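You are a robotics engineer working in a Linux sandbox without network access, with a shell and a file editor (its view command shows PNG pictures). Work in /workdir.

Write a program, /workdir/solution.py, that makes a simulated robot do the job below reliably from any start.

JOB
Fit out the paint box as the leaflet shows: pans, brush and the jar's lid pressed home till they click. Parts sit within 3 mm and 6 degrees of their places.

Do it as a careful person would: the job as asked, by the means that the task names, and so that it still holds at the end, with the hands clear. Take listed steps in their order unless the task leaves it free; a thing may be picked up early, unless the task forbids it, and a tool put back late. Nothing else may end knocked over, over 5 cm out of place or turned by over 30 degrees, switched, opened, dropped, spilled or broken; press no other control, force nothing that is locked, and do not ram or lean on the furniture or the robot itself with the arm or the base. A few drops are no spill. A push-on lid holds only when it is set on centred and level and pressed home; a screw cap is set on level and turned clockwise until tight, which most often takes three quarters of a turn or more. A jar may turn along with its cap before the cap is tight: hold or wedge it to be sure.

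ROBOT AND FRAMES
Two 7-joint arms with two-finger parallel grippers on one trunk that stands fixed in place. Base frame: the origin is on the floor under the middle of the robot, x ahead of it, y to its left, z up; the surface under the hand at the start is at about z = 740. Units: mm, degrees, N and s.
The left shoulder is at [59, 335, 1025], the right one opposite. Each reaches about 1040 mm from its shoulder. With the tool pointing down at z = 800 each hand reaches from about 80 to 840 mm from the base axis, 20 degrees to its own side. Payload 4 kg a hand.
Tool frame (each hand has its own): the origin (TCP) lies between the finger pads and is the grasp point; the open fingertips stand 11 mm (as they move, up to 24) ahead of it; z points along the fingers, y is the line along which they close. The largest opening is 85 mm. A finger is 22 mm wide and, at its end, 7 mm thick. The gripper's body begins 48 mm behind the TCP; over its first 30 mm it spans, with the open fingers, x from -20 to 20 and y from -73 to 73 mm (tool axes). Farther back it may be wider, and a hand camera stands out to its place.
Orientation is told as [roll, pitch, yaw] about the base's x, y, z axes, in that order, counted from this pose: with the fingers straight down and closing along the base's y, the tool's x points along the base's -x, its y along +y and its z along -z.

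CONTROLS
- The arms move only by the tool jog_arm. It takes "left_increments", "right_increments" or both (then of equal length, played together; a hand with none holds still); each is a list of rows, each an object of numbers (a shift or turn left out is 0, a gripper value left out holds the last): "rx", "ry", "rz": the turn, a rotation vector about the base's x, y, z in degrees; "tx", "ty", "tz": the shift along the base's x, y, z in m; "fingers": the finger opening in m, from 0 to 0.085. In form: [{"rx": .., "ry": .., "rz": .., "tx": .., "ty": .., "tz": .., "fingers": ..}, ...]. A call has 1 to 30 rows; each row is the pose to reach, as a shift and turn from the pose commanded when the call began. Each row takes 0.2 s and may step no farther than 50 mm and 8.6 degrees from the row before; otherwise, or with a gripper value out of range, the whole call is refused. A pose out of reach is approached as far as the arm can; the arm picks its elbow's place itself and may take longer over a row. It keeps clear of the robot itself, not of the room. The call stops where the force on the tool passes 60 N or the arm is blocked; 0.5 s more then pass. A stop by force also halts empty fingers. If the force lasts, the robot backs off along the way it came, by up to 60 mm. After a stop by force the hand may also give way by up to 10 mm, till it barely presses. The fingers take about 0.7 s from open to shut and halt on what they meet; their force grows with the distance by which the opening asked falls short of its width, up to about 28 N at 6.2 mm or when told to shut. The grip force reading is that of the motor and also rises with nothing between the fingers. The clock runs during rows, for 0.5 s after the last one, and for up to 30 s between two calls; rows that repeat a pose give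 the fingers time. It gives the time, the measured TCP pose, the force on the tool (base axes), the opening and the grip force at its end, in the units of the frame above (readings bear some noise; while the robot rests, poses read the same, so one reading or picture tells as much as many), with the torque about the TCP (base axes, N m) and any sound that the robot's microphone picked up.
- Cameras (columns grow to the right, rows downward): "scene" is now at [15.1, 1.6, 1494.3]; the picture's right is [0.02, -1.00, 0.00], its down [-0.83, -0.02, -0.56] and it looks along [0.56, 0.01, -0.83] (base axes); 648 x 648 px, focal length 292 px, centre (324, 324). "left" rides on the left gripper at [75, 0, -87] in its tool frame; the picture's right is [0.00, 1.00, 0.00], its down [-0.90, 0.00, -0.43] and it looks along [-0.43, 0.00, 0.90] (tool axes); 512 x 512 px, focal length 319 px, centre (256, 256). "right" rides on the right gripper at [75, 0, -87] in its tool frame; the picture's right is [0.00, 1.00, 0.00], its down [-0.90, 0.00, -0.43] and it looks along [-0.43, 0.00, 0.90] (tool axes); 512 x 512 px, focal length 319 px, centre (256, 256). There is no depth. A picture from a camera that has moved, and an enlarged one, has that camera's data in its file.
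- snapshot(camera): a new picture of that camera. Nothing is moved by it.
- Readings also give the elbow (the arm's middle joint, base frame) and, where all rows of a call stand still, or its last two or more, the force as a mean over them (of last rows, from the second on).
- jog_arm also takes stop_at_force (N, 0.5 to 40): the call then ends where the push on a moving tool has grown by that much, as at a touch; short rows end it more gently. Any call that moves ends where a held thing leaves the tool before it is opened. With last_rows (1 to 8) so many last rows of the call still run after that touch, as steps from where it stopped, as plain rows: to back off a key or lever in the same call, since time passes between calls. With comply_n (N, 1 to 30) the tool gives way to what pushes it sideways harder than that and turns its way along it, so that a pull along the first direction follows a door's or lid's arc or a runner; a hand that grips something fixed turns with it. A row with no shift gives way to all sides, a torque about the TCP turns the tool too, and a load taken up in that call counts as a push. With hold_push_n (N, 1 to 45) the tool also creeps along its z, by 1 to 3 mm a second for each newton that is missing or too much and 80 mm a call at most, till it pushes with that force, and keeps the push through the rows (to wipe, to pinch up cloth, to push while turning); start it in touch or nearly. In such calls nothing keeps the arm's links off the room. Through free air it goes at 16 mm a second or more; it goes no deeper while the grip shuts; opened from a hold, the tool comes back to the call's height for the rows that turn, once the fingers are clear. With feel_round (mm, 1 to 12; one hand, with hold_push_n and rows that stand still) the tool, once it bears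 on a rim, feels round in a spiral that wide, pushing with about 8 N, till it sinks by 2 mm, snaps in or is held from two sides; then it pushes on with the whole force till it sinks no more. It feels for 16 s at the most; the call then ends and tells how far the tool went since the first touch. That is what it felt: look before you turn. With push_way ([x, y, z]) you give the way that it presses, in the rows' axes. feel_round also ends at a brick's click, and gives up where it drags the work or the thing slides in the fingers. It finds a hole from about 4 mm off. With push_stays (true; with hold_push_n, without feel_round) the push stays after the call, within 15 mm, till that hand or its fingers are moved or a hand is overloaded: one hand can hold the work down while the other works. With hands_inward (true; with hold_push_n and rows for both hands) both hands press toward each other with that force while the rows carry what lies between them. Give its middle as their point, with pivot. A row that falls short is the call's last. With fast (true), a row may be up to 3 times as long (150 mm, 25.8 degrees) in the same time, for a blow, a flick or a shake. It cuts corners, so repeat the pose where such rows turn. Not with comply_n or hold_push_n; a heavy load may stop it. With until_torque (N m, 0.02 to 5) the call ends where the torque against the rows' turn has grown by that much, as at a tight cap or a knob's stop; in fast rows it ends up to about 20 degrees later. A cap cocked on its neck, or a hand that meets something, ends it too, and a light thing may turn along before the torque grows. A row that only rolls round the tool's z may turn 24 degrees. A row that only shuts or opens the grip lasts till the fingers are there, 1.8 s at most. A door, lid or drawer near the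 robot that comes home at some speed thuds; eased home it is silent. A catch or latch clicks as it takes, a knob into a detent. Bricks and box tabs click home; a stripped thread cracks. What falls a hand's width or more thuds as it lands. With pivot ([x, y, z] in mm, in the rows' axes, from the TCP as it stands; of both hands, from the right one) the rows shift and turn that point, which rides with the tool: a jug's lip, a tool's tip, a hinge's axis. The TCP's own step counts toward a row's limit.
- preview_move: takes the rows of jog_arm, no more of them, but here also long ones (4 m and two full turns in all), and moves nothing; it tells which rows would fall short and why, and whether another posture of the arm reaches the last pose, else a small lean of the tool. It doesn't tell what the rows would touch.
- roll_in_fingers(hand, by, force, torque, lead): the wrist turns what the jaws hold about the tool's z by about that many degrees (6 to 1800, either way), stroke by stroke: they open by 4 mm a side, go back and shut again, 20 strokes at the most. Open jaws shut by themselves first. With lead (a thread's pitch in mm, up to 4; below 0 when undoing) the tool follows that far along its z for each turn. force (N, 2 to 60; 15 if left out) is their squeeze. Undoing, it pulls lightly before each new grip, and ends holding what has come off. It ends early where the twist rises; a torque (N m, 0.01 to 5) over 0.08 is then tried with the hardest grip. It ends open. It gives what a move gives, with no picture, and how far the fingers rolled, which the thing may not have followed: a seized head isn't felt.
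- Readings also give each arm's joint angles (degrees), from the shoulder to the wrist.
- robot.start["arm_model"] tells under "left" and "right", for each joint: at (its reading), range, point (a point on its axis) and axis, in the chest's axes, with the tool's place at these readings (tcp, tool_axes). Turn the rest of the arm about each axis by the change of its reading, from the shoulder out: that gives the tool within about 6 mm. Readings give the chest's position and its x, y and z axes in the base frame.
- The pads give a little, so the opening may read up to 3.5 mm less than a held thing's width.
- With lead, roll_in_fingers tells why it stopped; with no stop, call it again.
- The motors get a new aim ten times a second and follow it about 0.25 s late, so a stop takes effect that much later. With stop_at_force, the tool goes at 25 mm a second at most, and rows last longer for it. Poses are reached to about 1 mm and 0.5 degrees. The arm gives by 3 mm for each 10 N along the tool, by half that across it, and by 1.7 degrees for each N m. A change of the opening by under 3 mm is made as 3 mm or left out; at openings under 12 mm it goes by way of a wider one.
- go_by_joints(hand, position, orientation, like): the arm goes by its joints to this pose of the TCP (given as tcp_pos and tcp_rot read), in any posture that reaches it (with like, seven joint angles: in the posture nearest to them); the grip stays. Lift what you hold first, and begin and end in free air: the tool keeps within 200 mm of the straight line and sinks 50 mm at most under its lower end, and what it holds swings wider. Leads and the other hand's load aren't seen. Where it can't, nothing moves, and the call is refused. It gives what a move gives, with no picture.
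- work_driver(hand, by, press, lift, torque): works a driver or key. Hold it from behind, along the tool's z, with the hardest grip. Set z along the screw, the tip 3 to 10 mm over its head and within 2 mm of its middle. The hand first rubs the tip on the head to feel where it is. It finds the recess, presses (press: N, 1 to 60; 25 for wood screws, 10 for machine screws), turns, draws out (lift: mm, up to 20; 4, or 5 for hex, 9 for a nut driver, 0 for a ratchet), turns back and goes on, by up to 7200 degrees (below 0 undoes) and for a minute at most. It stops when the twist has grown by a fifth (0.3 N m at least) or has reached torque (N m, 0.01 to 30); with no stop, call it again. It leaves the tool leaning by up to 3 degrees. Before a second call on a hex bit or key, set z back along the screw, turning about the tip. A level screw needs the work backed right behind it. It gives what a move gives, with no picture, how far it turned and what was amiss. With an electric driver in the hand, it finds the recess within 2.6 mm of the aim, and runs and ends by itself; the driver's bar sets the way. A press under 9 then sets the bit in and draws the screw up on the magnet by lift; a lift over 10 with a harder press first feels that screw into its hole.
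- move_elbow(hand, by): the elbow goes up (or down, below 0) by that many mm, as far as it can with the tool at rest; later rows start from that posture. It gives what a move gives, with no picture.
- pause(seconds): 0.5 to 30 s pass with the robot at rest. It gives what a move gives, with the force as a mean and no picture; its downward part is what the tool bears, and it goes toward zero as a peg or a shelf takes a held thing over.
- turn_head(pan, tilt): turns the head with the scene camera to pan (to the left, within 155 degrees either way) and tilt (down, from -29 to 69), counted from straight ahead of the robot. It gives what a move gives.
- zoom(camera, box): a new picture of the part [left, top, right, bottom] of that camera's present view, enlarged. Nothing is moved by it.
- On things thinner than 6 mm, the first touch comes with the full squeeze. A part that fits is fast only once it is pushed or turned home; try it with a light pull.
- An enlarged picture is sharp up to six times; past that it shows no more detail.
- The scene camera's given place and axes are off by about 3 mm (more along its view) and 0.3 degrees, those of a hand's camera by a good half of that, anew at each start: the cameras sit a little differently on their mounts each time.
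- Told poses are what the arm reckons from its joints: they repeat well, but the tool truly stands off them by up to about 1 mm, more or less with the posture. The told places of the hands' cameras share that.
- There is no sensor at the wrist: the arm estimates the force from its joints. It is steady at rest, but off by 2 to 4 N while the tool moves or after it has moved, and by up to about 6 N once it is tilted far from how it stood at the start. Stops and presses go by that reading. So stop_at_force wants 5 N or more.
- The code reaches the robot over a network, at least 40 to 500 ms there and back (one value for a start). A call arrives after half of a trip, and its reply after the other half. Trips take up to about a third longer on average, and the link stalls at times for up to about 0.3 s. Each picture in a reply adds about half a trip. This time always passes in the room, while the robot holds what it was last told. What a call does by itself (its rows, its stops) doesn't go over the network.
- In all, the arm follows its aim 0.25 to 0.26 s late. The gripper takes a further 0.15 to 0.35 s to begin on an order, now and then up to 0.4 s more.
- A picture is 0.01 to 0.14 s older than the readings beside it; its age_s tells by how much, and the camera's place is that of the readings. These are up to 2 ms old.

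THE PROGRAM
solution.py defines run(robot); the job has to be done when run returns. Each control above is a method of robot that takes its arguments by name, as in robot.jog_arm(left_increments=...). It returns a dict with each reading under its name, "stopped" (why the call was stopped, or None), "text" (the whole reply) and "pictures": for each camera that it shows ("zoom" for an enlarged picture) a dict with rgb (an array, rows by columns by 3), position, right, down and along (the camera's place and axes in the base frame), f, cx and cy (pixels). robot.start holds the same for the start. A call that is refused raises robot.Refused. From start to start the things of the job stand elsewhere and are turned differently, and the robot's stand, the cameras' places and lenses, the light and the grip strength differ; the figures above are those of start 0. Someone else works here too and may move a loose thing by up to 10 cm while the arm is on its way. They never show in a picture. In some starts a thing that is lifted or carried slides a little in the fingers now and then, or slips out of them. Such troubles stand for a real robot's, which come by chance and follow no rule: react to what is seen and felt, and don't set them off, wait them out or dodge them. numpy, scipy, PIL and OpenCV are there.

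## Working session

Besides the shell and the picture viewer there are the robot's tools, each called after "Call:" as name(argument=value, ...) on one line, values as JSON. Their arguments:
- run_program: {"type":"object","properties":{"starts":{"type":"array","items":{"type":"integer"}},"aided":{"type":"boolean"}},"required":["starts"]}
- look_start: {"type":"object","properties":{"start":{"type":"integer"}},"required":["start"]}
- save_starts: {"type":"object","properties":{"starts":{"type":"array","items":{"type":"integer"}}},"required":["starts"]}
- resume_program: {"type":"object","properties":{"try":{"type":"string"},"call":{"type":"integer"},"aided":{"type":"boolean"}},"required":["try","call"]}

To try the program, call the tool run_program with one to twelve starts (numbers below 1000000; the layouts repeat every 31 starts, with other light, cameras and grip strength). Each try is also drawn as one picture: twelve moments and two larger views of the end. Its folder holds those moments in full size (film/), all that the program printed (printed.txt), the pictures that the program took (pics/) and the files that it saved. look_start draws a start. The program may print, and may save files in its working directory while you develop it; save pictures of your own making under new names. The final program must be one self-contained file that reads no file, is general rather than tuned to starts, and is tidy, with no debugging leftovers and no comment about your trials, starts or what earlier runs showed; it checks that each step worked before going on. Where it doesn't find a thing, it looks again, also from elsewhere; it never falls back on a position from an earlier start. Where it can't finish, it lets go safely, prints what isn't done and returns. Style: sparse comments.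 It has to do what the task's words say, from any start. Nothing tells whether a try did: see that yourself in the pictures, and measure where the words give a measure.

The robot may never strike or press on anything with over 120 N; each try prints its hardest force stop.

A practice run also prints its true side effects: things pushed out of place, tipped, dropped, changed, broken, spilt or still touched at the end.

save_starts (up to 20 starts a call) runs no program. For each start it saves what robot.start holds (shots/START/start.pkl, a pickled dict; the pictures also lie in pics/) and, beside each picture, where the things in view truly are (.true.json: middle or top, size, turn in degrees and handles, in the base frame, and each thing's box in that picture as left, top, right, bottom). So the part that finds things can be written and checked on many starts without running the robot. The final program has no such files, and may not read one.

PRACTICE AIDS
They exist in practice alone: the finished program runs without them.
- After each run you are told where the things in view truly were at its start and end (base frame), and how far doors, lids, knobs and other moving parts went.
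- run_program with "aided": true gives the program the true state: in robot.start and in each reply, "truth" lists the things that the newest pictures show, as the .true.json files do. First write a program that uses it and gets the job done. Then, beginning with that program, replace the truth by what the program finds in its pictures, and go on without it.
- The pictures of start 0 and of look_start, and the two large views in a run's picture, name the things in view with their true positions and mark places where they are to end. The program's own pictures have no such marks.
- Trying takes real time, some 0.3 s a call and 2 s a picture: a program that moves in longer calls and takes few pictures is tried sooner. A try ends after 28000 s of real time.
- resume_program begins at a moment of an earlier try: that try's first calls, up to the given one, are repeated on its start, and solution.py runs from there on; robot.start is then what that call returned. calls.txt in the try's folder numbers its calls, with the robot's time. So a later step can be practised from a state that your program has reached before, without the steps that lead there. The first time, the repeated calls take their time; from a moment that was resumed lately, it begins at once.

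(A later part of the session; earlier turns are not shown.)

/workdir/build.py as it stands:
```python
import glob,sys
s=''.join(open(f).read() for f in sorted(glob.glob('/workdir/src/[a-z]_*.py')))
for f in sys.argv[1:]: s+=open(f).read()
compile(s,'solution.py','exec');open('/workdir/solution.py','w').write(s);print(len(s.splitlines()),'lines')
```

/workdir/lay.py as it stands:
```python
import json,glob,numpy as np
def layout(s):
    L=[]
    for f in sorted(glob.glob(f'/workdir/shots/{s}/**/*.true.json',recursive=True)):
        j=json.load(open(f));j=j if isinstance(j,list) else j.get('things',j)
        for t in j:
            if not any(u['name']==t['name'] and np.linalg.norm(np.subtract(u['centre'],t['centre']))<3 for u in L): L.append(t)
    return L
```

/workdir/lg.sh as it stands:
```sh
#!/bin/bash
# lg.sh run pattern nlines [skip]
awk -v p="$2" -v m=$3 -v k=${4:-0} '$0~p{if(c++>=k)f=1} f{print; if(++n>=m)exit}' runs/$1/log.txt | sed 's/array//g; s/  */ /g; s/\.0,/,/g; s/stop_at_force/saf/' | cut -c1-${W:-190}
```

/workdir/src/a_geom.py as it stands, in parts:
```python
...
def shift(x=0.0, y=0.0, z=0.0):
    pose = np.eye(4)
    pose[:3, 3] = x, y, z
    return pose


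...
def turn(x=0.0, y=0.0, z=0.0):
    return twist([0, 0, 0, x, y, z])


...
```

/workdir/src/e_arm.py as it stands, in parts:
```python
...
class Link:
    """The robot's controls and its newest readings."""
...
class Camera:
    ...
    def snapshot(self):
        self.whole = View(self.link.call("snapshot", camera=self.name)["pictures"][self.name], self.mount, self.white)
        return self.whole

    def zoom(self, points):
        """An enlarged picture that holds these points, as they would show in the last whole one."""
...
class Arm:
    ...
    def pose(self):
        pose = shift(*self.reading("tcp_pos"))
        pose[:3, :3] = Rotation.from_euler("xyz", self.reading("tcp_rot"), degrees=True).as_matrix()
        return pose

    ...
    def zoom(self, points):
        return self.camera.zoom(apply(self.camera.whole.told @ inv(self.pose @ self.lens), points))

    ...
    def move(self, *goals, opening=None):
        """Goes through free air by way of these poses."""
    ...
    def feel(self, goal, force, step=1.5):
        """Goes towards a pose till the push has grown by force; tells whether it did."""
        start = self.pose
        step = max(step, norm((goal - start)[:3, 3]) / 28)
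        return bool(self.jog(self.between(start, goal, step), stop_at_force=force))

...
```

```bash
cd /workdir; for s in 0 18; do grep -B5 "out of reach)" runs/016_start$s/log.txt | cut -c1-250 | head -8; done; echo; ./lg.sh 016_start0 "^insert.*brush" 28| grep -v "snapshot\|zoom"; grep -n -B7 "no grip on pan 7" runs/016_start25/log.txt | cut -c1-200 | head -9;  for s in 0 4 7 2 18 25; do echo $s $(grep -c feel_round runs/016_start$s/log.txt) $(grep ^press runs/016_start$s/log.txt); done
```

```text
  miss pan 5 [-0.01 -0.09  0.86 -0.63  1.47 -1.15] 0.0s
press ['left', 'pan 5']
  #112 t271 l n1  [686.1, -107.7, 808.0] [-0.1, 24.0, 90.0] F [-0.5, -0.2, 0.0] op 36.0  
  #113 t278 l n28 {'stop_at_force': 32} [689.2, -108.0, 789.1] [0.1, 24.7, 90.0] F [-2.7, 2.8, 24.1] op 35.6  ['heard: snap']
  #114 t280 l n4  [683.8, -88.7, 807.1] [-0.1, 23.4, 89.9] F [-0.1, 0.4, -0.9] op 36.0  
  press !! the left arm didn't get there (out of reach)
  insert !! the left arm didn't get there (out of reach)
  #177 t355 r n1  [586.4, 97.2, 788.3] [0.1, 2.7, -90.2] F [-0.5, -0.2, -1.1] op 6.8  
  #178 t358 r n11 {'stop_at_force': 7} [586.8, 97.2, 780.4] [-0.2, 2.4, -90.2] F [-1.0, -0.8, 1.5] op 6.8 the force on the tool ch 
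  #179 t362 r n14 {'stop_at_force': 22} [586.6, 97.8, 774.5] [0.0, 2.6, -90.2] F [-7.9, -5.0, 21.0] op 6.8  ['heard: snap']
  #180 t364 r n1  [587.0, 97.6, 775.0] [0.0, 2.5, -90.2] F [0.2, 0.8, 1.0] op 11.2  
  #181 t365 r n3  [586.8, 94.8, 805.9] [-0.1, 2.5, -90.2] F [-1.4, 0.7, -0.8] op 11.6  
  insert !! the right arm didn't get there (out of reach)

insert ['right', 'brush']
 #210 t464 r n11 [585.8, -51.1, 801.0] [0.1, -0.1, -89.9] F [-1.1, -0.8, -0.1] op 0.0 the held thing left the 
 insert !! the part slipped out of the fingers
recover []
 #211 t465 r n2 [585.3, -51.6, 850.9] [0.2, 0.1, -89.9] F [-0.6, -0.7, 0.5] op 0.0 
take ['brush']
 plan right lean 0 w7 op23 yaw -90 spot None 0.1s
 #212 t467 r n2 [586.3, -51, 909.2] [0.1, 0.1, -90.0] F [-2.1, 0.1, -1.6] op 0.0 
 find_part brush [552.77 -80.37 754.89 0.01 0. 7.86] s0.29 1.3s
 plan left lean 0 w7 op13 yaw 98 spot None 0.0s
 #214 t473 r n14 [419.3, -499.5, 949.7] [0, 0, -89.8] F [0.3, -0.7, 0.1] op 85.2 
 #215 t478 l n18 [553.7, -79.8, 823.6] [0.1, 0, 97.8] F [-1, 0.1, -0.4] op 13.3 
 fit_closely brush [552.65 -79.86 749.1 0.88 0.06 7.78] q0.90 truth [552, -80, 749.0] y-82.0 t15 err [0.65 0.14 0.1 ] 0.1s
 plan left lean 0 w7 op13 yaw 98 spot None 0.0s
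 #217 t481 l n1 [551.3, -80.6, 805.5] [-0.1, -1, 97.8] F [-0.1, 0.4, -0.6] op 13.3 
 #218 t483 l n9 {'saf': 10} [552.9, -80.3, 774.5] [-0.2, -0.9, 97.8] F [-0.7, 1.6, 5.6] op 12.7 
 #219 t484 l n1 [553.1, -80.3, 774.5] [-0.1, -0.9, 97.8] F [-2.6, 2.9, 8.9] op 12.4 
 #220 t486 l n1 [554.4, -81.3, 776.1] [0.1, -0.6, 97.9] F [-0.5, 1.2, 9.5] op 0.0 
 #221 t488 l n1 [554.5, -81.1, 775.5] [0.1, -0.6, 97.9] F [-0.5, 0.8, -1.1] op 12.7 
 take !! brush isn't between the fingers as it should be
recover []
 #222 t490 l n2 [552.7, -80.4, 818.0] [0.1, -0.5, 97.9] F [0.5, -0.3, -1.0] op 12.7 
take ['brush']
 plan left lean 0 w7 op13 yaw 98 spot None 0.0s
 #223 t491 l n2 [552.7, -79.8, 879.8] [0, -0.5, 97.9] F [0.1, -0.3, -2.7] op 12.7 
267-  #139 t313 l n17  [813.2, 340.5, 884.3] [2.7, 15.6, -168.6] F [0.1, -0.1, 1.3] op 85.1  
268-  #140 snapshot {'camera': 'left'} 
269-  find_part pan 7 [850.29 341.53 759.06   0.02   0.06 101.4 ] s0.61 0.7s
270-  plan left lean 16 w45 op61 yaw 191 spot [564.8    0.42  -0.19] 0.8s
271-  #141 t316 l n2  [834.8, 338.6, 819.4] [0.6, 16.0, -168.4] F [1.1, 0.0, -0.1] op 61.1  
272-  #142 zoom {'camera': 'left', 'box': [177, 186, 323, 332]} 
273-  fit_closely pan 7 [851.54 341.62 757.4   13.9   20.47 100.1 ] q0.80 truth [850.0, 341.0, 750.0] y11.0 t15 err [-0.94 -0.11  0.9 ] 1.2s
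274:  plan !! no grip on pan 7 is free
275:  take !! no grip on pan 7 is free
0 0 press ['left', 'pan 5']
4 1
7 1 press ['right', 'brush']
2 0 press ['left', 'pan 3'] press ['right', 'lid']
18 1 press ['left', 'pan 4']
25 1
```

```bash
cd /workdir; ls runs/016_start0/pics/*.png | tail -8; ./lg.sh 016_start2 "^insert.*lid" 26 | grep -v "snapshot\|zoom\|plan "; ./lg.sh 016_start25 "no grip on pan 7" 16 | grep -v "snapshot\|zoom"; python3 - <<'E'
import glob,cv2,numpy as np
f=sorted(glob.glob('/workdir/runs/016_start0/pics/*.png'))[-6:]
cv2.imwrite('/workdir/v/a.png',np.hstack([cv2.resize(cv2.imread(x),(512,512)) for x in f[:3]]));print(f[:3])
E
```

```text
runs/016_start0/pics/236_zoom.png
runs/016_start0/pics/238_right.png
runs/016_start0/pics/240_zoom.png
runs/016_start0/pics/248_right.png
runs/016_start0/pics/251_zoom.png
runs/016_start0/pics/260_left.png
runs/016_start0/pics/263_right.png
runs/016_start0/pics/266_right.png
insert ['right', 'lid']
 #228 t423 r n20 [618, -136.3, 830.5] [0.2, -0.2, -89.8] F [0.6, -0.7, -0.6] op 35.5 
 fit_box (([643.46, -41.53, 746.18, -0.02, -0.01, 0.16]), 0.58) 0.2s
 fit_held lid slip [ 0.45 -0.55 0.8 1.53 -0.55 -0. ] q0.81 truth [618, -137, 811.0] y-120.0 t2 err [ 0.06 0.13 -0.05] 0.5s
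 #231 t425 r n1 [617.7, -136.5, 815.2] [-0.3, -0.2, -89.9] F [0.3, 1, -1.2] op 35.5 
 #232 t428 r n12 {'saf': 7} [618.4, -136.1, 807.2] [-0.3, -0.2, -89.9] F [-0.4, 0.4, 1.3] op 35.5 the force on the tool ch 
 #233 t431 r n14 {'saf': 22} [618.3, -135.5, 803.2] [-0.1, -0.1, -89.8] F [-1.3, 0.4, 1.6] op 35.5 the force on the tool ch ['heard: snap']
 #234 t433 r n1 [618.2, -135.4, 802.4] [-0.1, -0.1, -89.8] F [-0.6, 0.3, 0.2] op 43.5 
 #235 t434 r n3 [618.1, -135.3, 847.3] [0, -0.1, -89.8] F [-0.2, 0.3, -1.7] op 43.5 
 fit_box (([643.29, -41.36, 746.07, -0.01, -0.01, 0.17]), 0.58) 0.2s
 fit_closely lid [ 618.47 -136.01 792.85 -0.54 -0.09 120.2 ] q0.89 truth [619, -136, 787.0] y-122.0 t0 err [-0.48 -0.03 -0.55] 0.1s
 miss lid [ 0.4 -0.28 2.76 -0.15 -0.42 0.03] 0.0s
 miss lid [ 0.4 -0.28 2.76 -0.15 -0.42 0.03] 0.0s
press ['right', 'lid']
 #238 t436 r n1 [618.1, -136.1, 834.7] [0.1, 0.2, -89.8] F [-0.2, 0.6, -0.2] op 0.0 
 #239 t442 r n28 {'saf': 32} [618.7, -135.5, 816.9] [0.3, 0, -89.8] F [-1.2, 0, 2.7] op 0.0 the force on the tool ch 
 #240 t443 r n4 [617.5, -136.2, 858.2] [-0.2, 0.1, -89.8] F [-0.8, 1.3, -0.9] op 0.0 
 #241 t445 r n1 [617.6, -135.6, 857.6] [-0.2, 0.1, -89.8] F [-1.1, 1.4, -0.9] op 60.5 
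 fit_box (([643.15, -41.55, 746.08, -0.01, -0.01, 0.14]), 0.59) 0.5s
 fit_closely lid [ 618.12 -135.89 792.99 -0.4 -0.29 120.2 ] q0.90 truth [618, -135, 787.0] y-121.0 t0 err [ 0.16 -0.89 -0.41] 0.1s
 plan !! no grip on pan 7 is free
 take !! no grip on pan 7 is free
recover []
take ['pan 7']
 plan !! no grip on pan 7 is free
 #143 t323 l n15 [815.5, 341, 882.4] [-16.2, -0.2, 90.0] F [0, -0.7, 0.1] op 61.1 
 find_part pan 7 [852.8 341.29 758.94 -0.03 0.14 100.76] s0.44 0.5s
 plan left lean 20 w45 op61 yaw 191 spot [564.8 0.42 -0.19] 0.7s
 #145 t328 l n16 [834.1, 338.4, 818.0] [0.2, 19.8, -169.3] F [1, -0.4, 0.4] op 60.8 
 fit_closely pan 7 [851.17 341.57 757.16 12.5 17.45 100.4 ] q0.84 truth [850, 341, 750.0] y11.0 t15 err [-1.01 -0.02 0.53] 1.1s
 plan left lean 32 w45 op61 yaw 192 spot [564.8 0.42 -0.19] 0.8s
 #147 t332 l n2 [842.9, 341.1, 810.7] [1.2, 13.5, -167.9] F [0.3, -0.2, 0.8] op 61.1 
 #148 t334 l n9 {'saf': 10} [851.3, 341.3, 775.2] [1, 13.2, -168.3] F [-0.1, 0, 0.9] op 60.8 
 #149 t335 l n1 [851.4, 341.6, 775.7] [1, 13.2, -168.3] F [0.1, 0, 0.9] op 60.8 
['/workdir/runs/016_start0/pics/240_zoom.png', '/workdir/runs/016_start0/pics/248_right.png', '/workdir/runs/016_start0/pics/251_zoom.png']
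```

View /workdir/v/a.png

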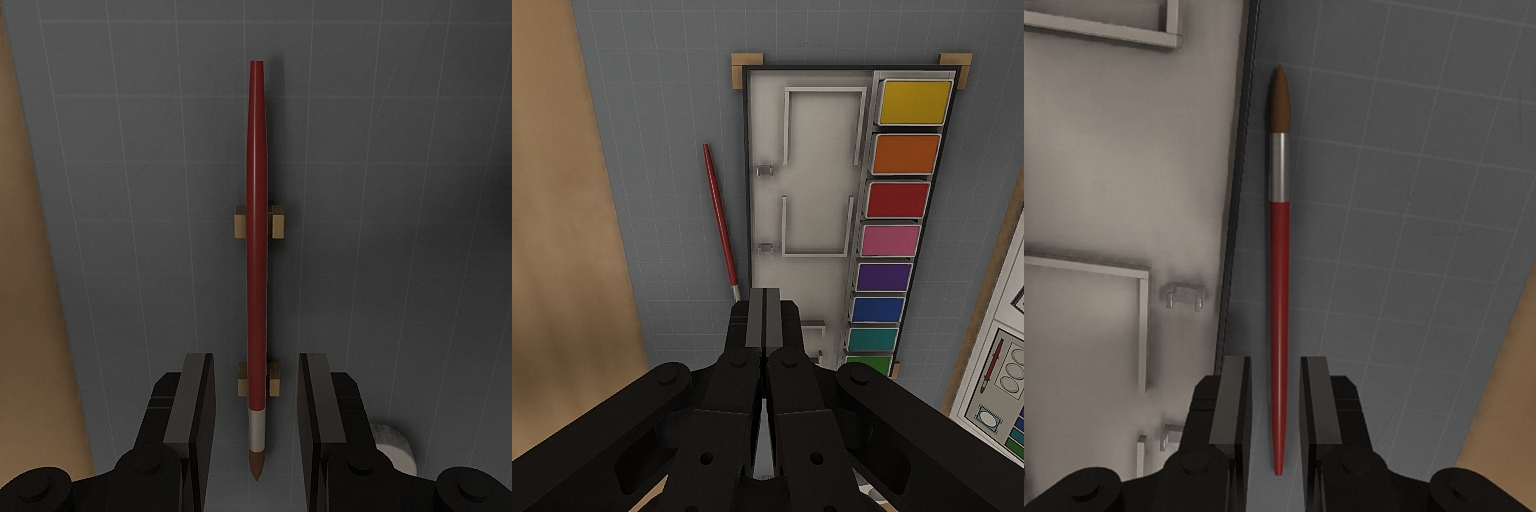

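```bash
cd /workdir; python3 - <<'E'
from lay import layout
seen=set()
for t in layout(0)+layout(4):
    if t['name'] not in seen: seen.add(t['name']);print({k:v for k,v in t.items() if k not in('box','corners')})
import cv2
im=cv2.imread('/workdir/runs/016_start0/pics/251_zoom.png');cv2.imwrite('/workdir/v/a.png',cv2.resize((im[0:420,130:380]/255.)**.6*255,None,fx=2.4,fy=2.4,interpolation=cv2.INTER_CUBIC))
E
```

```text
{'name': 'mixing dish', 'centre': [732.0, -421.0, 754.0], 'size': [120.0, 48.0, 16.0], 'yaw': 19.0, 'tilt': 0, 'foot_top_z': [746.0, 762.0]}
{'name': 'water jar', 'centre': [647.0, -308.0, 765.0], 'size': [42.0, 42.0, 39.0], 'yaw': -80.0, 'tilt': 0, 'foot_top_z': [746.0, 785.0]}
{'name': 'paint pan', 'centre': [626.0, 125.0, 753.0], 'size': [28.0, 45.0, 14.0], 'yaw': -87.0, 'tilt': 0, 'foot_top_z': [746.0, 760.0]}
{'name': 'jar lid', 'centre': [587.0, -427.0, 752.0], 'size': [36.0, 36.0, 13.0], 'yaw': 31.0, 'tilt': 0, 'foot_top_z': [746.0, 759.0]}
{'name': 'travel brush', 'centre': [537.0, -350.0, 758.0], 'size': [160.0, 7.0, 7.0], 'yaw': -90.0, 'tilt': 15, 'foot_top_z': [754.0, 763.0]}
{'name': 'paint parts board', 'centre': [623.0, -90.0, 749.0], 'size': [760.0, 320.0, 18.0], 'yaw': -90.0, 'tilt': 0, 'foot_top_z': [740.0, 758.0]}
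{'name': 'paint box', 'centre': [643.0, -90.0, 753.0], 'size': [276.0, 144.0, 14.0], 'yaw': -90.0, 'tilt': 0, 'foot_top_z': [746.0, 760.0]}
{'name': 'teal stitched napkin', 'centre': [586.0, 502.0, 741.0], 'top_z': 743.0, 'own_corners': [[718.0, 381.0, 741.0], [709.0, 625.0, 742.0], [462.0, 618.0, 741.0], [471.0, 374.0, 743.0]], 'lies_open': 1.0}
{'name': 'paint box leaflet', 'centre': [901.0, 21.0, 873.0], 'size': [420.0, 193.0, 265.0], 'yaw': -90.0, 'tilt': 0, 'foot_top_z': [740.0, 1005.0]}[ WARN:0@0.109] global loadsave.cpp:1063 imwrite_ Unsupported depth image for selected encoder is fallbacked to CV_8U.
```

View /workdir/v/a.png

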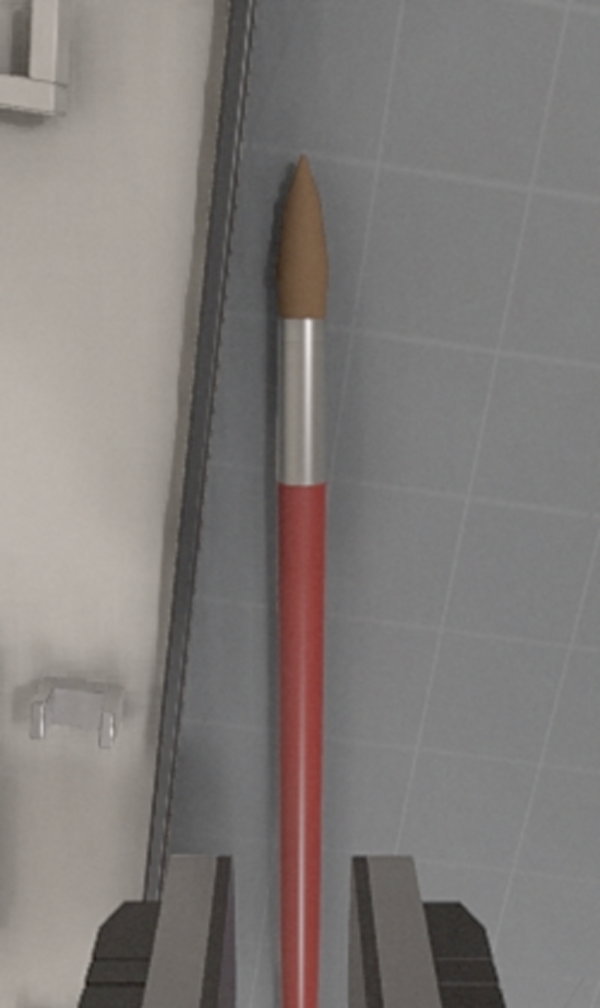

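```bash
cd /workdir; sed -n '214,223p' runs/016_start0/calls.txt | cut -c1-200; cat > solution.py <<'E'
def run(robot):
    def show(r): print(r["left_tcp_pos"], r["left_force"], r["left_moment"], r["left_opening"], r["stopped"], r.get("heard"))
    show(robot.start)
    robot.zoom(camera="left", box=[176, 260, 336, 420])
    r = robot.jog_arm(left_increments=[{"tz": -0.001 * i} for i in range(1, 8)], stop_at_force=6); show(r)
    r = robot.zoom(camera="left", box=[176, 260, 336, 420]); print([t for t in r["truth"] if "brush" in t["name"]])
    robot.snapshot(camera="scene")
    robot.zoom(camera="scene", box=[280, 290, 400, 410])
    r = robot.jog_arm(left_increments=[{"tz": 0.02}]); show(r)
    r = robot.jog_arm(left_increments=[{"tx": -0.04}]); show(r)
    r = robot.jog_arm(left_increments=[{"tz": -0.001 * i} for i in range(1, 30)], stop_at_force=6); show(r)
E
```

```text
214 472.6 s jog_arm
215 477.9 s jog_arm
216 478.4 s zoom
217 480.7 s jog_arm
218 483.4 s jog_arm
219 484.5 s jog_arm
220 486.5 s jog_arm
221 488.5 s jog_arm
222 489.8 s jog_arm
223 491.2 s jog_arm
```

Call:
resume_program(try="016_start0", call=218, aided=true)

```text
start 0: the program ran to its end; ended at 497 s after 8 calls; force stops 0; side effects: pb board is still touched; picture: runs/017_start0/film.png
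truly, at the start (base frame, mm): mixing dish middle [732.0, -421.0, 754.0], turned 19.0 degrees; water jar middle [647.0, -308.0, 765.0], turned -80.0 degrees; paint pan middle [626.0, 125.0, 753.0], turned -87.0 degrees; paint pan middle [756.0, 78.0, 753.0], turned 64.0 degrees; paint pan middle [583.0, 338.0, 747.0], turned 168.0 degrees; paint pan middle [744.0, 299.0, 751.0], turned -164.0 degrees; paint pan middle [595.0, 241.0, 753.0], turned 149.0 degrees; paint pan middle [514.0, -48.0, 753.0], turned -75.0 degrees; paint pan middle [744.0, 172.0, 753.0], turned -12.0 degrees; paint pan middle [473.0, 222.0, 753.0], turned -16.0 degrees; jar lid middle [587.0, -427.0, 752.0], turned 31.0 degrees; travel brush middle [537.0, -350.0, 758.0], turned -90.0 degrees; paint parts board middle [623.0, -90.0, 749.0], turned -90.0 degrees; paint box middle [643.0, -90.0, 753.0], turned -90.0 degrees; teal stitched napkin middle [586.0, 502.0, 741.0], its own corners [[718.0, 381.0, 741.0], [709.0, 625.0, 742.0], [462.0, 618.0, 741.0], [471.0, 374.0, 743.0]], 100% lying open
truly, at the end (base frame, mm): mixing dish middle [732.0, -421.0, 754.0], turned 19.0 degrees; water jar middle [647.0, -308.0, 765.0], turned -80.0 degrees; paint pan middle [685.0, 26.0, 757.0], turned -90.0 degrees; paint pan middle [685.0, -7.0, 757.0], turned 90.0 degrees; paint pan middle [685.0, -40.0, 757.0], turned 90.0 degrees; paint pan middle [685.0, -73.0, 757.0], turned 90.0 degrees; paint pan middle [685.0, -106.0, 757.0], turned 90.0 degrees; paint pan middle [685.0, -139.0, 757.0], turned -90.0 degrees; paint pan middle [685.0, -172.0, 757.0], turned -90.0 degrees; paint pan middle [685.0, -205.0, 757.0], turned -90.0 degrees; jar lid middle [587.0, -427.0, 752.0], turned 31.0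 degrees; travel brush middle [552.0, -80.0, 749.0], turned -82.0 degrees; paint parts board middle [623.0, -90.0, 749.0], turned -90.0 degrees; paint box middle [643.0, -89.0, 753.0], turned -90.0 degrees; paint box leaflet middle [893.0, -90.0, 873.0], turned -90.0 degrees
[552.8, -80.4, 774.4] [-0.7, 1.6, 5.6] [-0.14, 0.24, 0.17] 12.7 None None
[553.1, -80.5, 774.4] [0.6, 1.0, 0.7] [-0.22, 0.28, 0.12] 13.3 stopped in row 5 (left hand): the force on the tool changed by as much as was asked; the commanded pose now lies on the row's line, as far along as the tool got None
[{'name': 'travel brush', 'centre': [552.0, -80.0, 749.0], 'size': [160.0, 7.0, 7.0], 'yaw': -82.0, 'tilt': 15, 'foot_top_z': [745.0, 754.0]}]
[552.9, -80.1, 794.5] [0.1, 0.1, -1.3] [-0.15, 0.13, 0.06] 13.3 None None
[513.3, -79.5, 793.9] [0.7, 1.2, 0.0] [-0.12, 0.2, -0.01] 13.3 None None
[513.0, -79.9, 770.6] [-0.2, 1.5, 0.3] [-0.1, 0.16, -0.01] 13.3 stopped in row 28 (left hand): the force on the tool changed by as much as was asked; the commanded pose now lies on the row's line, as far along as the tool got None
```

```bash
cd /workdir; cat > x1.py <<'E'

def run(robot):
    link=Link(robot);robot.start.setdefault("pictures",{})
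    for n in ('left','right'): robot.start["pictures"][n]=robot.snapshot(camera=n)["pictures"][n]
    a=Arm(link,'left');a.move(shift(z=25)@a.pose)
    for x,y,yaw in [(x,15,90) for x in (545,549,552,555,558,562,565,568)]+[(x,-185,90) for x in (552,558)]+[(600,y,0) for y in (72,68,64,60,56)]+[(640,y,0) for y in (68,64,60,56)]:
        g=shift(x,y,800)@turn(z=yaw);a.move(shift(z=800-a.pose[2,3])@a.pose,g,opening=0);a.move(shift(z=-14)@g);a.feel(shift(z=-40)@g,6,1.5)
        print(x,y,a.pose[:2,3],round(a.pose[2,3]-24.6-746,1))
    a.move(shift(z=40)@a.pose)
E
python3 build.py x1.py
```

```text
1197 lines
```

Call:
resume_program(try="016_start0", call=218)

```text
start 0: the program ran to its end; ended at 613 s after 61 calls; force stops 0; side effects: none; picture: runs/018_start0/film.png
truly, at the start (base frame, mm): mixing dish middle [732.0, -421.0, 754.0], turned 19.0 degrees; water jar middle [647.0, -308.0, 765.0], turned -80.0 degrees; paint pan middle [626.0, 125.0, 753.0], turned -87.0 degrees; paint pan middle [756.0, 78.0, 753.0], turned 64.0 degrees; paint pan middle [583.0, 338.0, 747.0], turned 168.0 degrees; paint pan middle [744.0, 299.0, 751.0], turned -164.0 degrees; paint pan middle [595.0, 241.0, 753.0], turned 149.0 degrees; paint pan middle [514.0, -48.0, 753.0], turned -75.0 degrees; paint pan middle [744.0, 172.0, 753.0], turned -12.0 degrees; paint pan middle [473.0, 222.0, 753.0], turned -16.0 degrees; jar lid middle [587.0, -427.0, 752.0], turned 31.0 degrees; travel brush middle [537.0, -350.0, 758.0], turned -90.0 degrees; paint parts board middle [623.0, -90.0, 749.0], turned -90.0 degrees; paint box middle [643.0, -90.0, 753.0], turned -90.0 degrees; teal stitched napkin middle [586.0, 502.0, 741.0], its own corners [[718.0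, 381.0, 741.0], [709.0, 625.0, 742.0], [462.0, 618.0, 741.0], [471.0, 374.0, 743.0]], 100% lying open
truly, at the end (base frame, mm): mixing dish middle [732.0, -421.0, 754.0], turned 19.0 degrees; water jar middle [647.0, -308.0, 765.0], turned -80.0 degrees; paint pan middle [685.0, 26.0, 757.0], turned -90.0 degrees; paint pan middle [685.0, -7.0, 757.0], turned 90.0 degrees; paint pan middle [685.0, -40.0, 757.0], turned 90.0 degrees; paint pan middle [685.0, -73.0, 757.0], turned 90.0 degrees; paint pan middle [685.0, -106.0, 757.0], turned 90.0 degrees; paint pan middle [685.0, -139.0, 757.0], turned -90.0 degrees; paint pan middle [685.0, -172.0, 757.0], turned -90.0 degrees; paint pan middle [685.0, -205.0, 757.0], turned -90.0 degrees; jar lid middle [587.0, -427.0, 752.0], turned 31.0 degrees; travel brush middle [552.0, -80.0, 749.0], turned -82.0 degrees; paint box middle [643.0, -89.0, 753.0], turned -90.0 degrees; paint parts board middle [623.0, -90.0, 749.0], turned -90.0 degrees; paint box leaflet middle [893.0, -90.0, 873.0], turned -90.0 degrees
545 15 [545.2  15.1] -0.6
549 15 [549.   14.8] -0.6
552 15 [552.4  15.5] -0.3
555 15 [555.2  15.4] -0.5
558 15 [557.8  15.2] -0.5
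562 15 [562.3  15.6] 3.4
565 15 [565.8  14.6] 8.8
568 15 [568.2  15.2] 9.2
552 -185 [ 551.9 -185. ] -0.8
558 -185 [ 558.5 -185.2] -0.5
600 72 [599.7  72.6] -0.6
600 68 [600.1  68.2] -0.5
600 64 [599.4  63.6] -0.6
600 60 [600.4  61.1] -0.6
600 56 [599.4  56.5] 3.8
640 68 [639.8  68.3] -0.5
640 64 [640.   64.1] -0.6
640 60 [640.3  61.1] -0.6
640 56 [640.1  55.9] 3.6
```

```bash
cd /workdir; wc -l src/*.py; cat build.py; cat src/a_geom.py src/b_vision.py
```

```text
  108 src/a_geom.py
  160 src/b_vision.py
  153 src/c_models.py
  178 src/d_find.py
  184 src/e_arm.py
  405 src/f_job.py
 1188 total
import glob,sys
s=''.join(open(f).read() for f in sorted(glob.glob('/workdir/src/[a-z]_*.py')))
for f in sys.argv[1:]: s+=open(f).read()
compile(s,'solution.py','exec');open('/workdir/solution.py','w').write(s);print(len(s.splitlines()),'lines')
"""Fits out the paint box as its leaflet shows. Lengths are in mm, angles in degrees."""
import itertools
import math
from contextlib import suppress
from dataclasses import dataclass
from functools import cache, cached_property

import cv2
import numpy as np
from scipy import ndimage
from scipy.optimize import least_squares
from scipy.spatial.transform import Rotation


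# ---------------------------------------------------------------- geometry

def shift(x=0.0, y=0.0, z=0.0):
    pose = np.eye(4)
    pose[:3, 3] = x, y, z
    return pose


def twist(v):
    """The pose for a shift v[:3] and a rotation vector v[3:]."""
    pose = shift(*v[:3])
    pose[:3, :3] = Rotation.from_rotvec(v[3:], degrees=True).as_matrix()
    return pose


def untwist(pose):
    return np.r_[pose[:3, 3], Rotation.from_matrix(pose[:3, :3]).as_rotvec(degrees=True)]


def turn(x=0.0, y=0.0, z=0.0):
    return twist([0, 0, 0, x, y, z])


def apply(pose, points):
    return np.asarray(points, float) @ pose[:3, :3].T + pose[:3, 3]


def yaw_of(pose):
    return math.degrees(math.atan2(pose[1, 0] - pose[0, 1], pose[0, 0] + pose[1, 1]))


def tilt_of(pose):
    return math.degrees(math.acos(min(1.0, pose[2, 2])))


def level(pose):
    return shift(*pose[:3, 3]) @ turn(z=yaw_of(pose))


def wrap(angle, period=360):
    return (angle + period / 2) % period - period / 2


def apart(a, b):
    return norm(a[:2, 3] - b[:2, 3])


inv, norm = np.linalg.inv, np.linalg.norm


@dataclass
class Solid:
    """A cuboid that spans low to high in the frame of pose."""
    pose: np.ndarray
    low: tuple
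    high: tuple

    def moved(self, pose):
        return Solid(pose @ self.pose, self.low, self.high)

    @cached_property
    def bounds(self):
        corners = apply(self.pose, list(itertools.product(*zip(self.low, self.high))))
        return corners.min(0), corners.max(0)

    def skin(self, gap):
        axes = [np.linspace(a, b, math.ceil((b - a) / gap) + 1) for a, b in zip(self.low, self.high)]
        points = np.stack(np.meshgrid(*axes), -1).reshape(-1, 3)
        return apply(self.pose, points[((points == self.low) | (points == self.high)).any(1)])

    def distance(self, points):
        local = apply(inv(self.pose), points)
        out = np.maximum(self.low - local, local - self.high)
        return norm(out.clip(0), axis=-1) + out.max(-1).clip(None, 0)

    def hides(self, points, eye, margin):
        back = inv(self.pose)
        local = apply(back, points)
        way = apply(back, eye) - local + 1e-9
        a, b = (np.subtract(self.low, margin) - local) / way, (np.add(self.high, margin) - local) / way
        return np.minimum(a, b).max(1).clip(0) < np.maximum(a, b).min(1).clip(None, 1)


def cuboid(xs, ys, zs):
    low, high = zip(sorted(xs), sorted(ys), sorted(zs))
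    return Solid(np.eye(4), low, high)


def clearance(points, solids, enough=20.0):
    low, high, least = points.min(0) - enough, points.max(0) + enough, enough
    for solid in solids:
        if (solid.bounds[0] < high).all() and (solid.bounds[1] > low).all():
            least = min(least, solid.distance(points).min())
    return least


# ---------------------------------------------------------------- pictures and edge fitting

class Trouble(Exception):
    """A step didn't work."""


class NotSeen(Trouble):
    pass


class View:
    def __init__(self, picture, mount=np.eye(4), white=1.0):
        self.rgb = (picture["rgb"] / white).astype(np.float32)
        self.told = shift(*picture["position"])
        axes = np.column_stack([picture[k] for k in ("right", "down", "along")])
        self.told[:3, :3] = Rotation.from_matrix(axes).as_matrix()
        self.pose = self.told @ mount
        self.eye = self.pose[:3, 3]
        self.f, self.centre = picture["f"], np.array([picture["cx"], picture["cy"]]) - 0.5

    def project(self, points):
        local = apply(inv(self.pose), points)
        return local[..., :2] / local[..., 2:].clip(1) * self.f + self.centre

    def onto(self, pixels, plane):
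        """Where pixels lie in the xy plane of a frame, in that frame."""
        camera = inv(plane) @ self.pose
        rays = np.insert((np.asarray(pixels, float) - self.centre) / self.f, 2, 1, axis=-1) @ camera[:3, :3].T
        return camera[:3, 3] - rays * camera[2, 3] / rays[..., 2:]

    def inside(self, pixels, margin=2):
        return ((pixels > margin) & (pixels < len(self.rgb) - 1 - margin)).all(-1)

    def sample(self, pixels):
        x, y = np.float32(pixels[..., 0]), np.float32(pixels[..., 1])
        return cv2.remap(self.rgb, x, y, cv2.INTER_LINEAR, borderMode=cv2.BORDER_REPLICATE)


GREY, BLUE, PAINT = (1 / 3, 1 / 3, 1 / 3), (0, 0, 1), (0, 0, 0)
UP = (0, 0, 1)
ANY = (0, 0, 0)


def edge(a, b, faces=UP, inner=ANY, tint=GREY, gap=1.5):
    """Samples of a straight edge, as rows of point, direction, faces, inner and tint.

    The edge shows where the direction `faces` points to the camera. Its signal is tint . rgb,
    which is higher on the side of `inner`, or changes either way if that is ANY.
    """
    a, b = np.array(a, float), np.array(b, float)
    count = max(2, int(norm(b - a) / gap))
    return np.array([[a + (b - a) * t, (b - a) / norm(b - a), faces, inner, tint]
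                     for t in (np.arange(count) + 0.5) / count])


def ring(radius, z, y=0.0, faces=None, sign=0, tint=GREY, count=60):
    rows = []
    for a in np.arange(count) * 2 * math.pi / count:
        out = np.array([math.cos(a), math.sin(a), 0])
        rows.append([radius * out + (0, y, z), np.cross(UP, out), UP if faces is None else faces * out,
                     -sign * out, tint])
    return np.array(rows)


def outline(hx, hy, z, faces=None, sign=0, tint=GREY, corner=3.0, gap=1.5):
    """The four sides of a rectangle; faces is 1 or -1 for sides that show from without or within."""
    rows = []
    for out, far, half in (((1, 0, 0), hx, hy), ((-1, 0, 0), hx, hy), ((0, 1, 0), hy, hx), ((0, -1, 0), hy, hx)):
        out = np.array(out, float)
        middle, along = far * out + (0, 0, z), np.cross(UP, out) * (half - corner)
        rows.append(edge(middle - along, middle + along, UP if faces is None else faces * out, -sign * out, tint, gap))
    return np.concatenate(rows)


def carried(edges, pose):
    edges = edges.copy()
    edges[:, :4] = edges[:, :4] @ pose[:3, :3].T
    edges[:, 0] += pose[:3, 3]
    return edges


class EdgeScan:
    """The picture's gradients across those edges of a model that show at a pose."""

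    def __init__(self, view, edges, pose, solids, blockers, span):
        eye = apply(inv(pose), view.eye)
        edges = edges[((eye - edges[:, 0]) * edges[:, 2]).sum(1) > 0]
        edges = edges[view.inside(view.project(apply(pose, edges[:, 0])), 4)]
        for solid in solids:
            edges = edges[~solid.hides(edges[:, 0], eye, -0.3)]
        for solid in blockers:
            edges = edges[~solid.hides(apply(pose, edges[:, 0]), view.eye, 1.5)]
        if len(edges) < 20:
            raise NotSeen("too few edges show")
        self.points, along, _, inner, tint = edges.transpose(1, 0, 2)
        self.pixels = view.project(apply(pose, self.points))

        def motion(step):
            return view.project(apply(pose, self.points + step)) - self.pixels

        tangent = motion(0.1 * along)
        tangent /= norm(tangent, axis=1, keepdims=True)
        self.normal = tangent[:, ::-1] * (1, -1)
        self.jacobian = np.column_stack([(motion(apply(twist(0.01 * e), self.points) - self.points) * self.normal).sum(1)
                                         for e in np.eye(6)]) * 100
        self.scale = view.f / np.median(norm(self.points - eye, axis=1))
        self.offsets = np.arange(-(reach := math.ceil(span * self.scale) + 4), reach + 0.1, 0.5)
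        line = self.pixels[:, None] + self.normal[:, None] * self.offsets[:, None]
        rgb = sum(view.sample(line + k * tangent[:, None]) for k in (-1.5, 0, 1.5)) / 3
        slope = 2 * ndimage.gaussian_filter1d((rgb * tint[:, None]).sum(2), 2, order=1, mode="nearest")
        slope /= ndimage.uniform_filter1d(rgb.mean(2), 17) + 15
        sign = np.sign((motion(0.1 * inner) * self.normal).sum(1))[:, None] * inner.any(1)[:, None]
        self.slope = np.where(sign == 0, abs(slope), (sign * slope).clip(0))

    def search(self, steps):
        """The twist among steps that lays most of the model on edges, and its score."""
        some = np.linspace(0, len(self.slope) - 1, min(160, len(self.slope))).astype(int)
        strength = self.slope[some] / (self.slope[some] + 0.03)
        strength = ndimage.maximum_filter1d(strength, 1 + 2 * round(0.8 * self.scale))
        scores = np.zeros(len(steps))
        for row, jacobian in zip(strength, self.jacobian[some]):
            scores += row.take((steps @ (2 * jacobian) + (0.5 - 2 * self.offsets[0])).astype(int), mode="clip")
        return steps[scores.argmax()], scores.max() / len(some)

    def nearest(self, width):
        """Each sample's offset to the likeliest edge within about width pixels, and its weight."""
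        left, mid, right = self.slope[:, :-2], self.slope[:, 1:-1], self.slope[:, 2:]
        likely = (mid > left) * (mid >= right) * mid / (mid + 0.1) * np.exp(-0.5 * (self.offsets[1:-1] / width) ** 2)
        rows, best = np.arange(len(mid)), likely.argmax(1)
        a, b, c = left[rows, best], mid[rows, best], right[rows, best]
        offset = self.offsets[best + 1] + (0.25 * (a - c) / (a - 2 * b + c - 1e-9)).clip(-0.5, 0.5)
        return offset, (likely.max(1) > 1e-3) * b ** 2 / (b ** 2 + 0.015 ** 2)


def grid(*reaches):
    """Twists on a grid, from (reach, step) for each of the six freedoms or 0 for a fixed one."""
    axes = [np.arange(-r[0], r[0] + 1e-6, r[1]) if r else [0.0] for r in reaches]
    return np.stack(np.meshgrid(*axes), -1).reshape(-1, 6)


def refine(view, edges, pose, sigma, solids=(), blockers=(), prior=None, spans=(1.5, 1.0, 0.6, 0.4, 0.3)):
    """Fits a model's edges to a picture; gives the pose and the share of them that were found."""
    prior = pose if prior is None else prior
    stiffness = np.diag(1 / np.square(sigma))
    for span in spans:
        scan = EdgeScan(view, edges, pose, solids, blockers, 2 * span)
        width = max(span * scan.scale, 1.2)
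        offset, weight = scan.nearest(width)
        away, step = untwist(inv(prior) @ pose), np.zeros(6)
        for soft in np.geomspace(2 * width, max(0.7, 0.4 * width), 6):
            w = weight / (1 + ((offset - scan.jacobian @ step) / soft) ** 2) ** 2 * min(1, 60 / len(weight))
            a = scan.jacobian.T * w
            step = np.linalg.solve(a @ scan.jacobian + stiffness, a @ offset - stiffness @ away)
        pose = pose @ twist(step)
    miss = (offset - scan.jacobian @ step) / max(0.9, 0.22 * scan.scale)
    return pose, np.mean((weight > 0.3) / (1 + miss ** 4))
```

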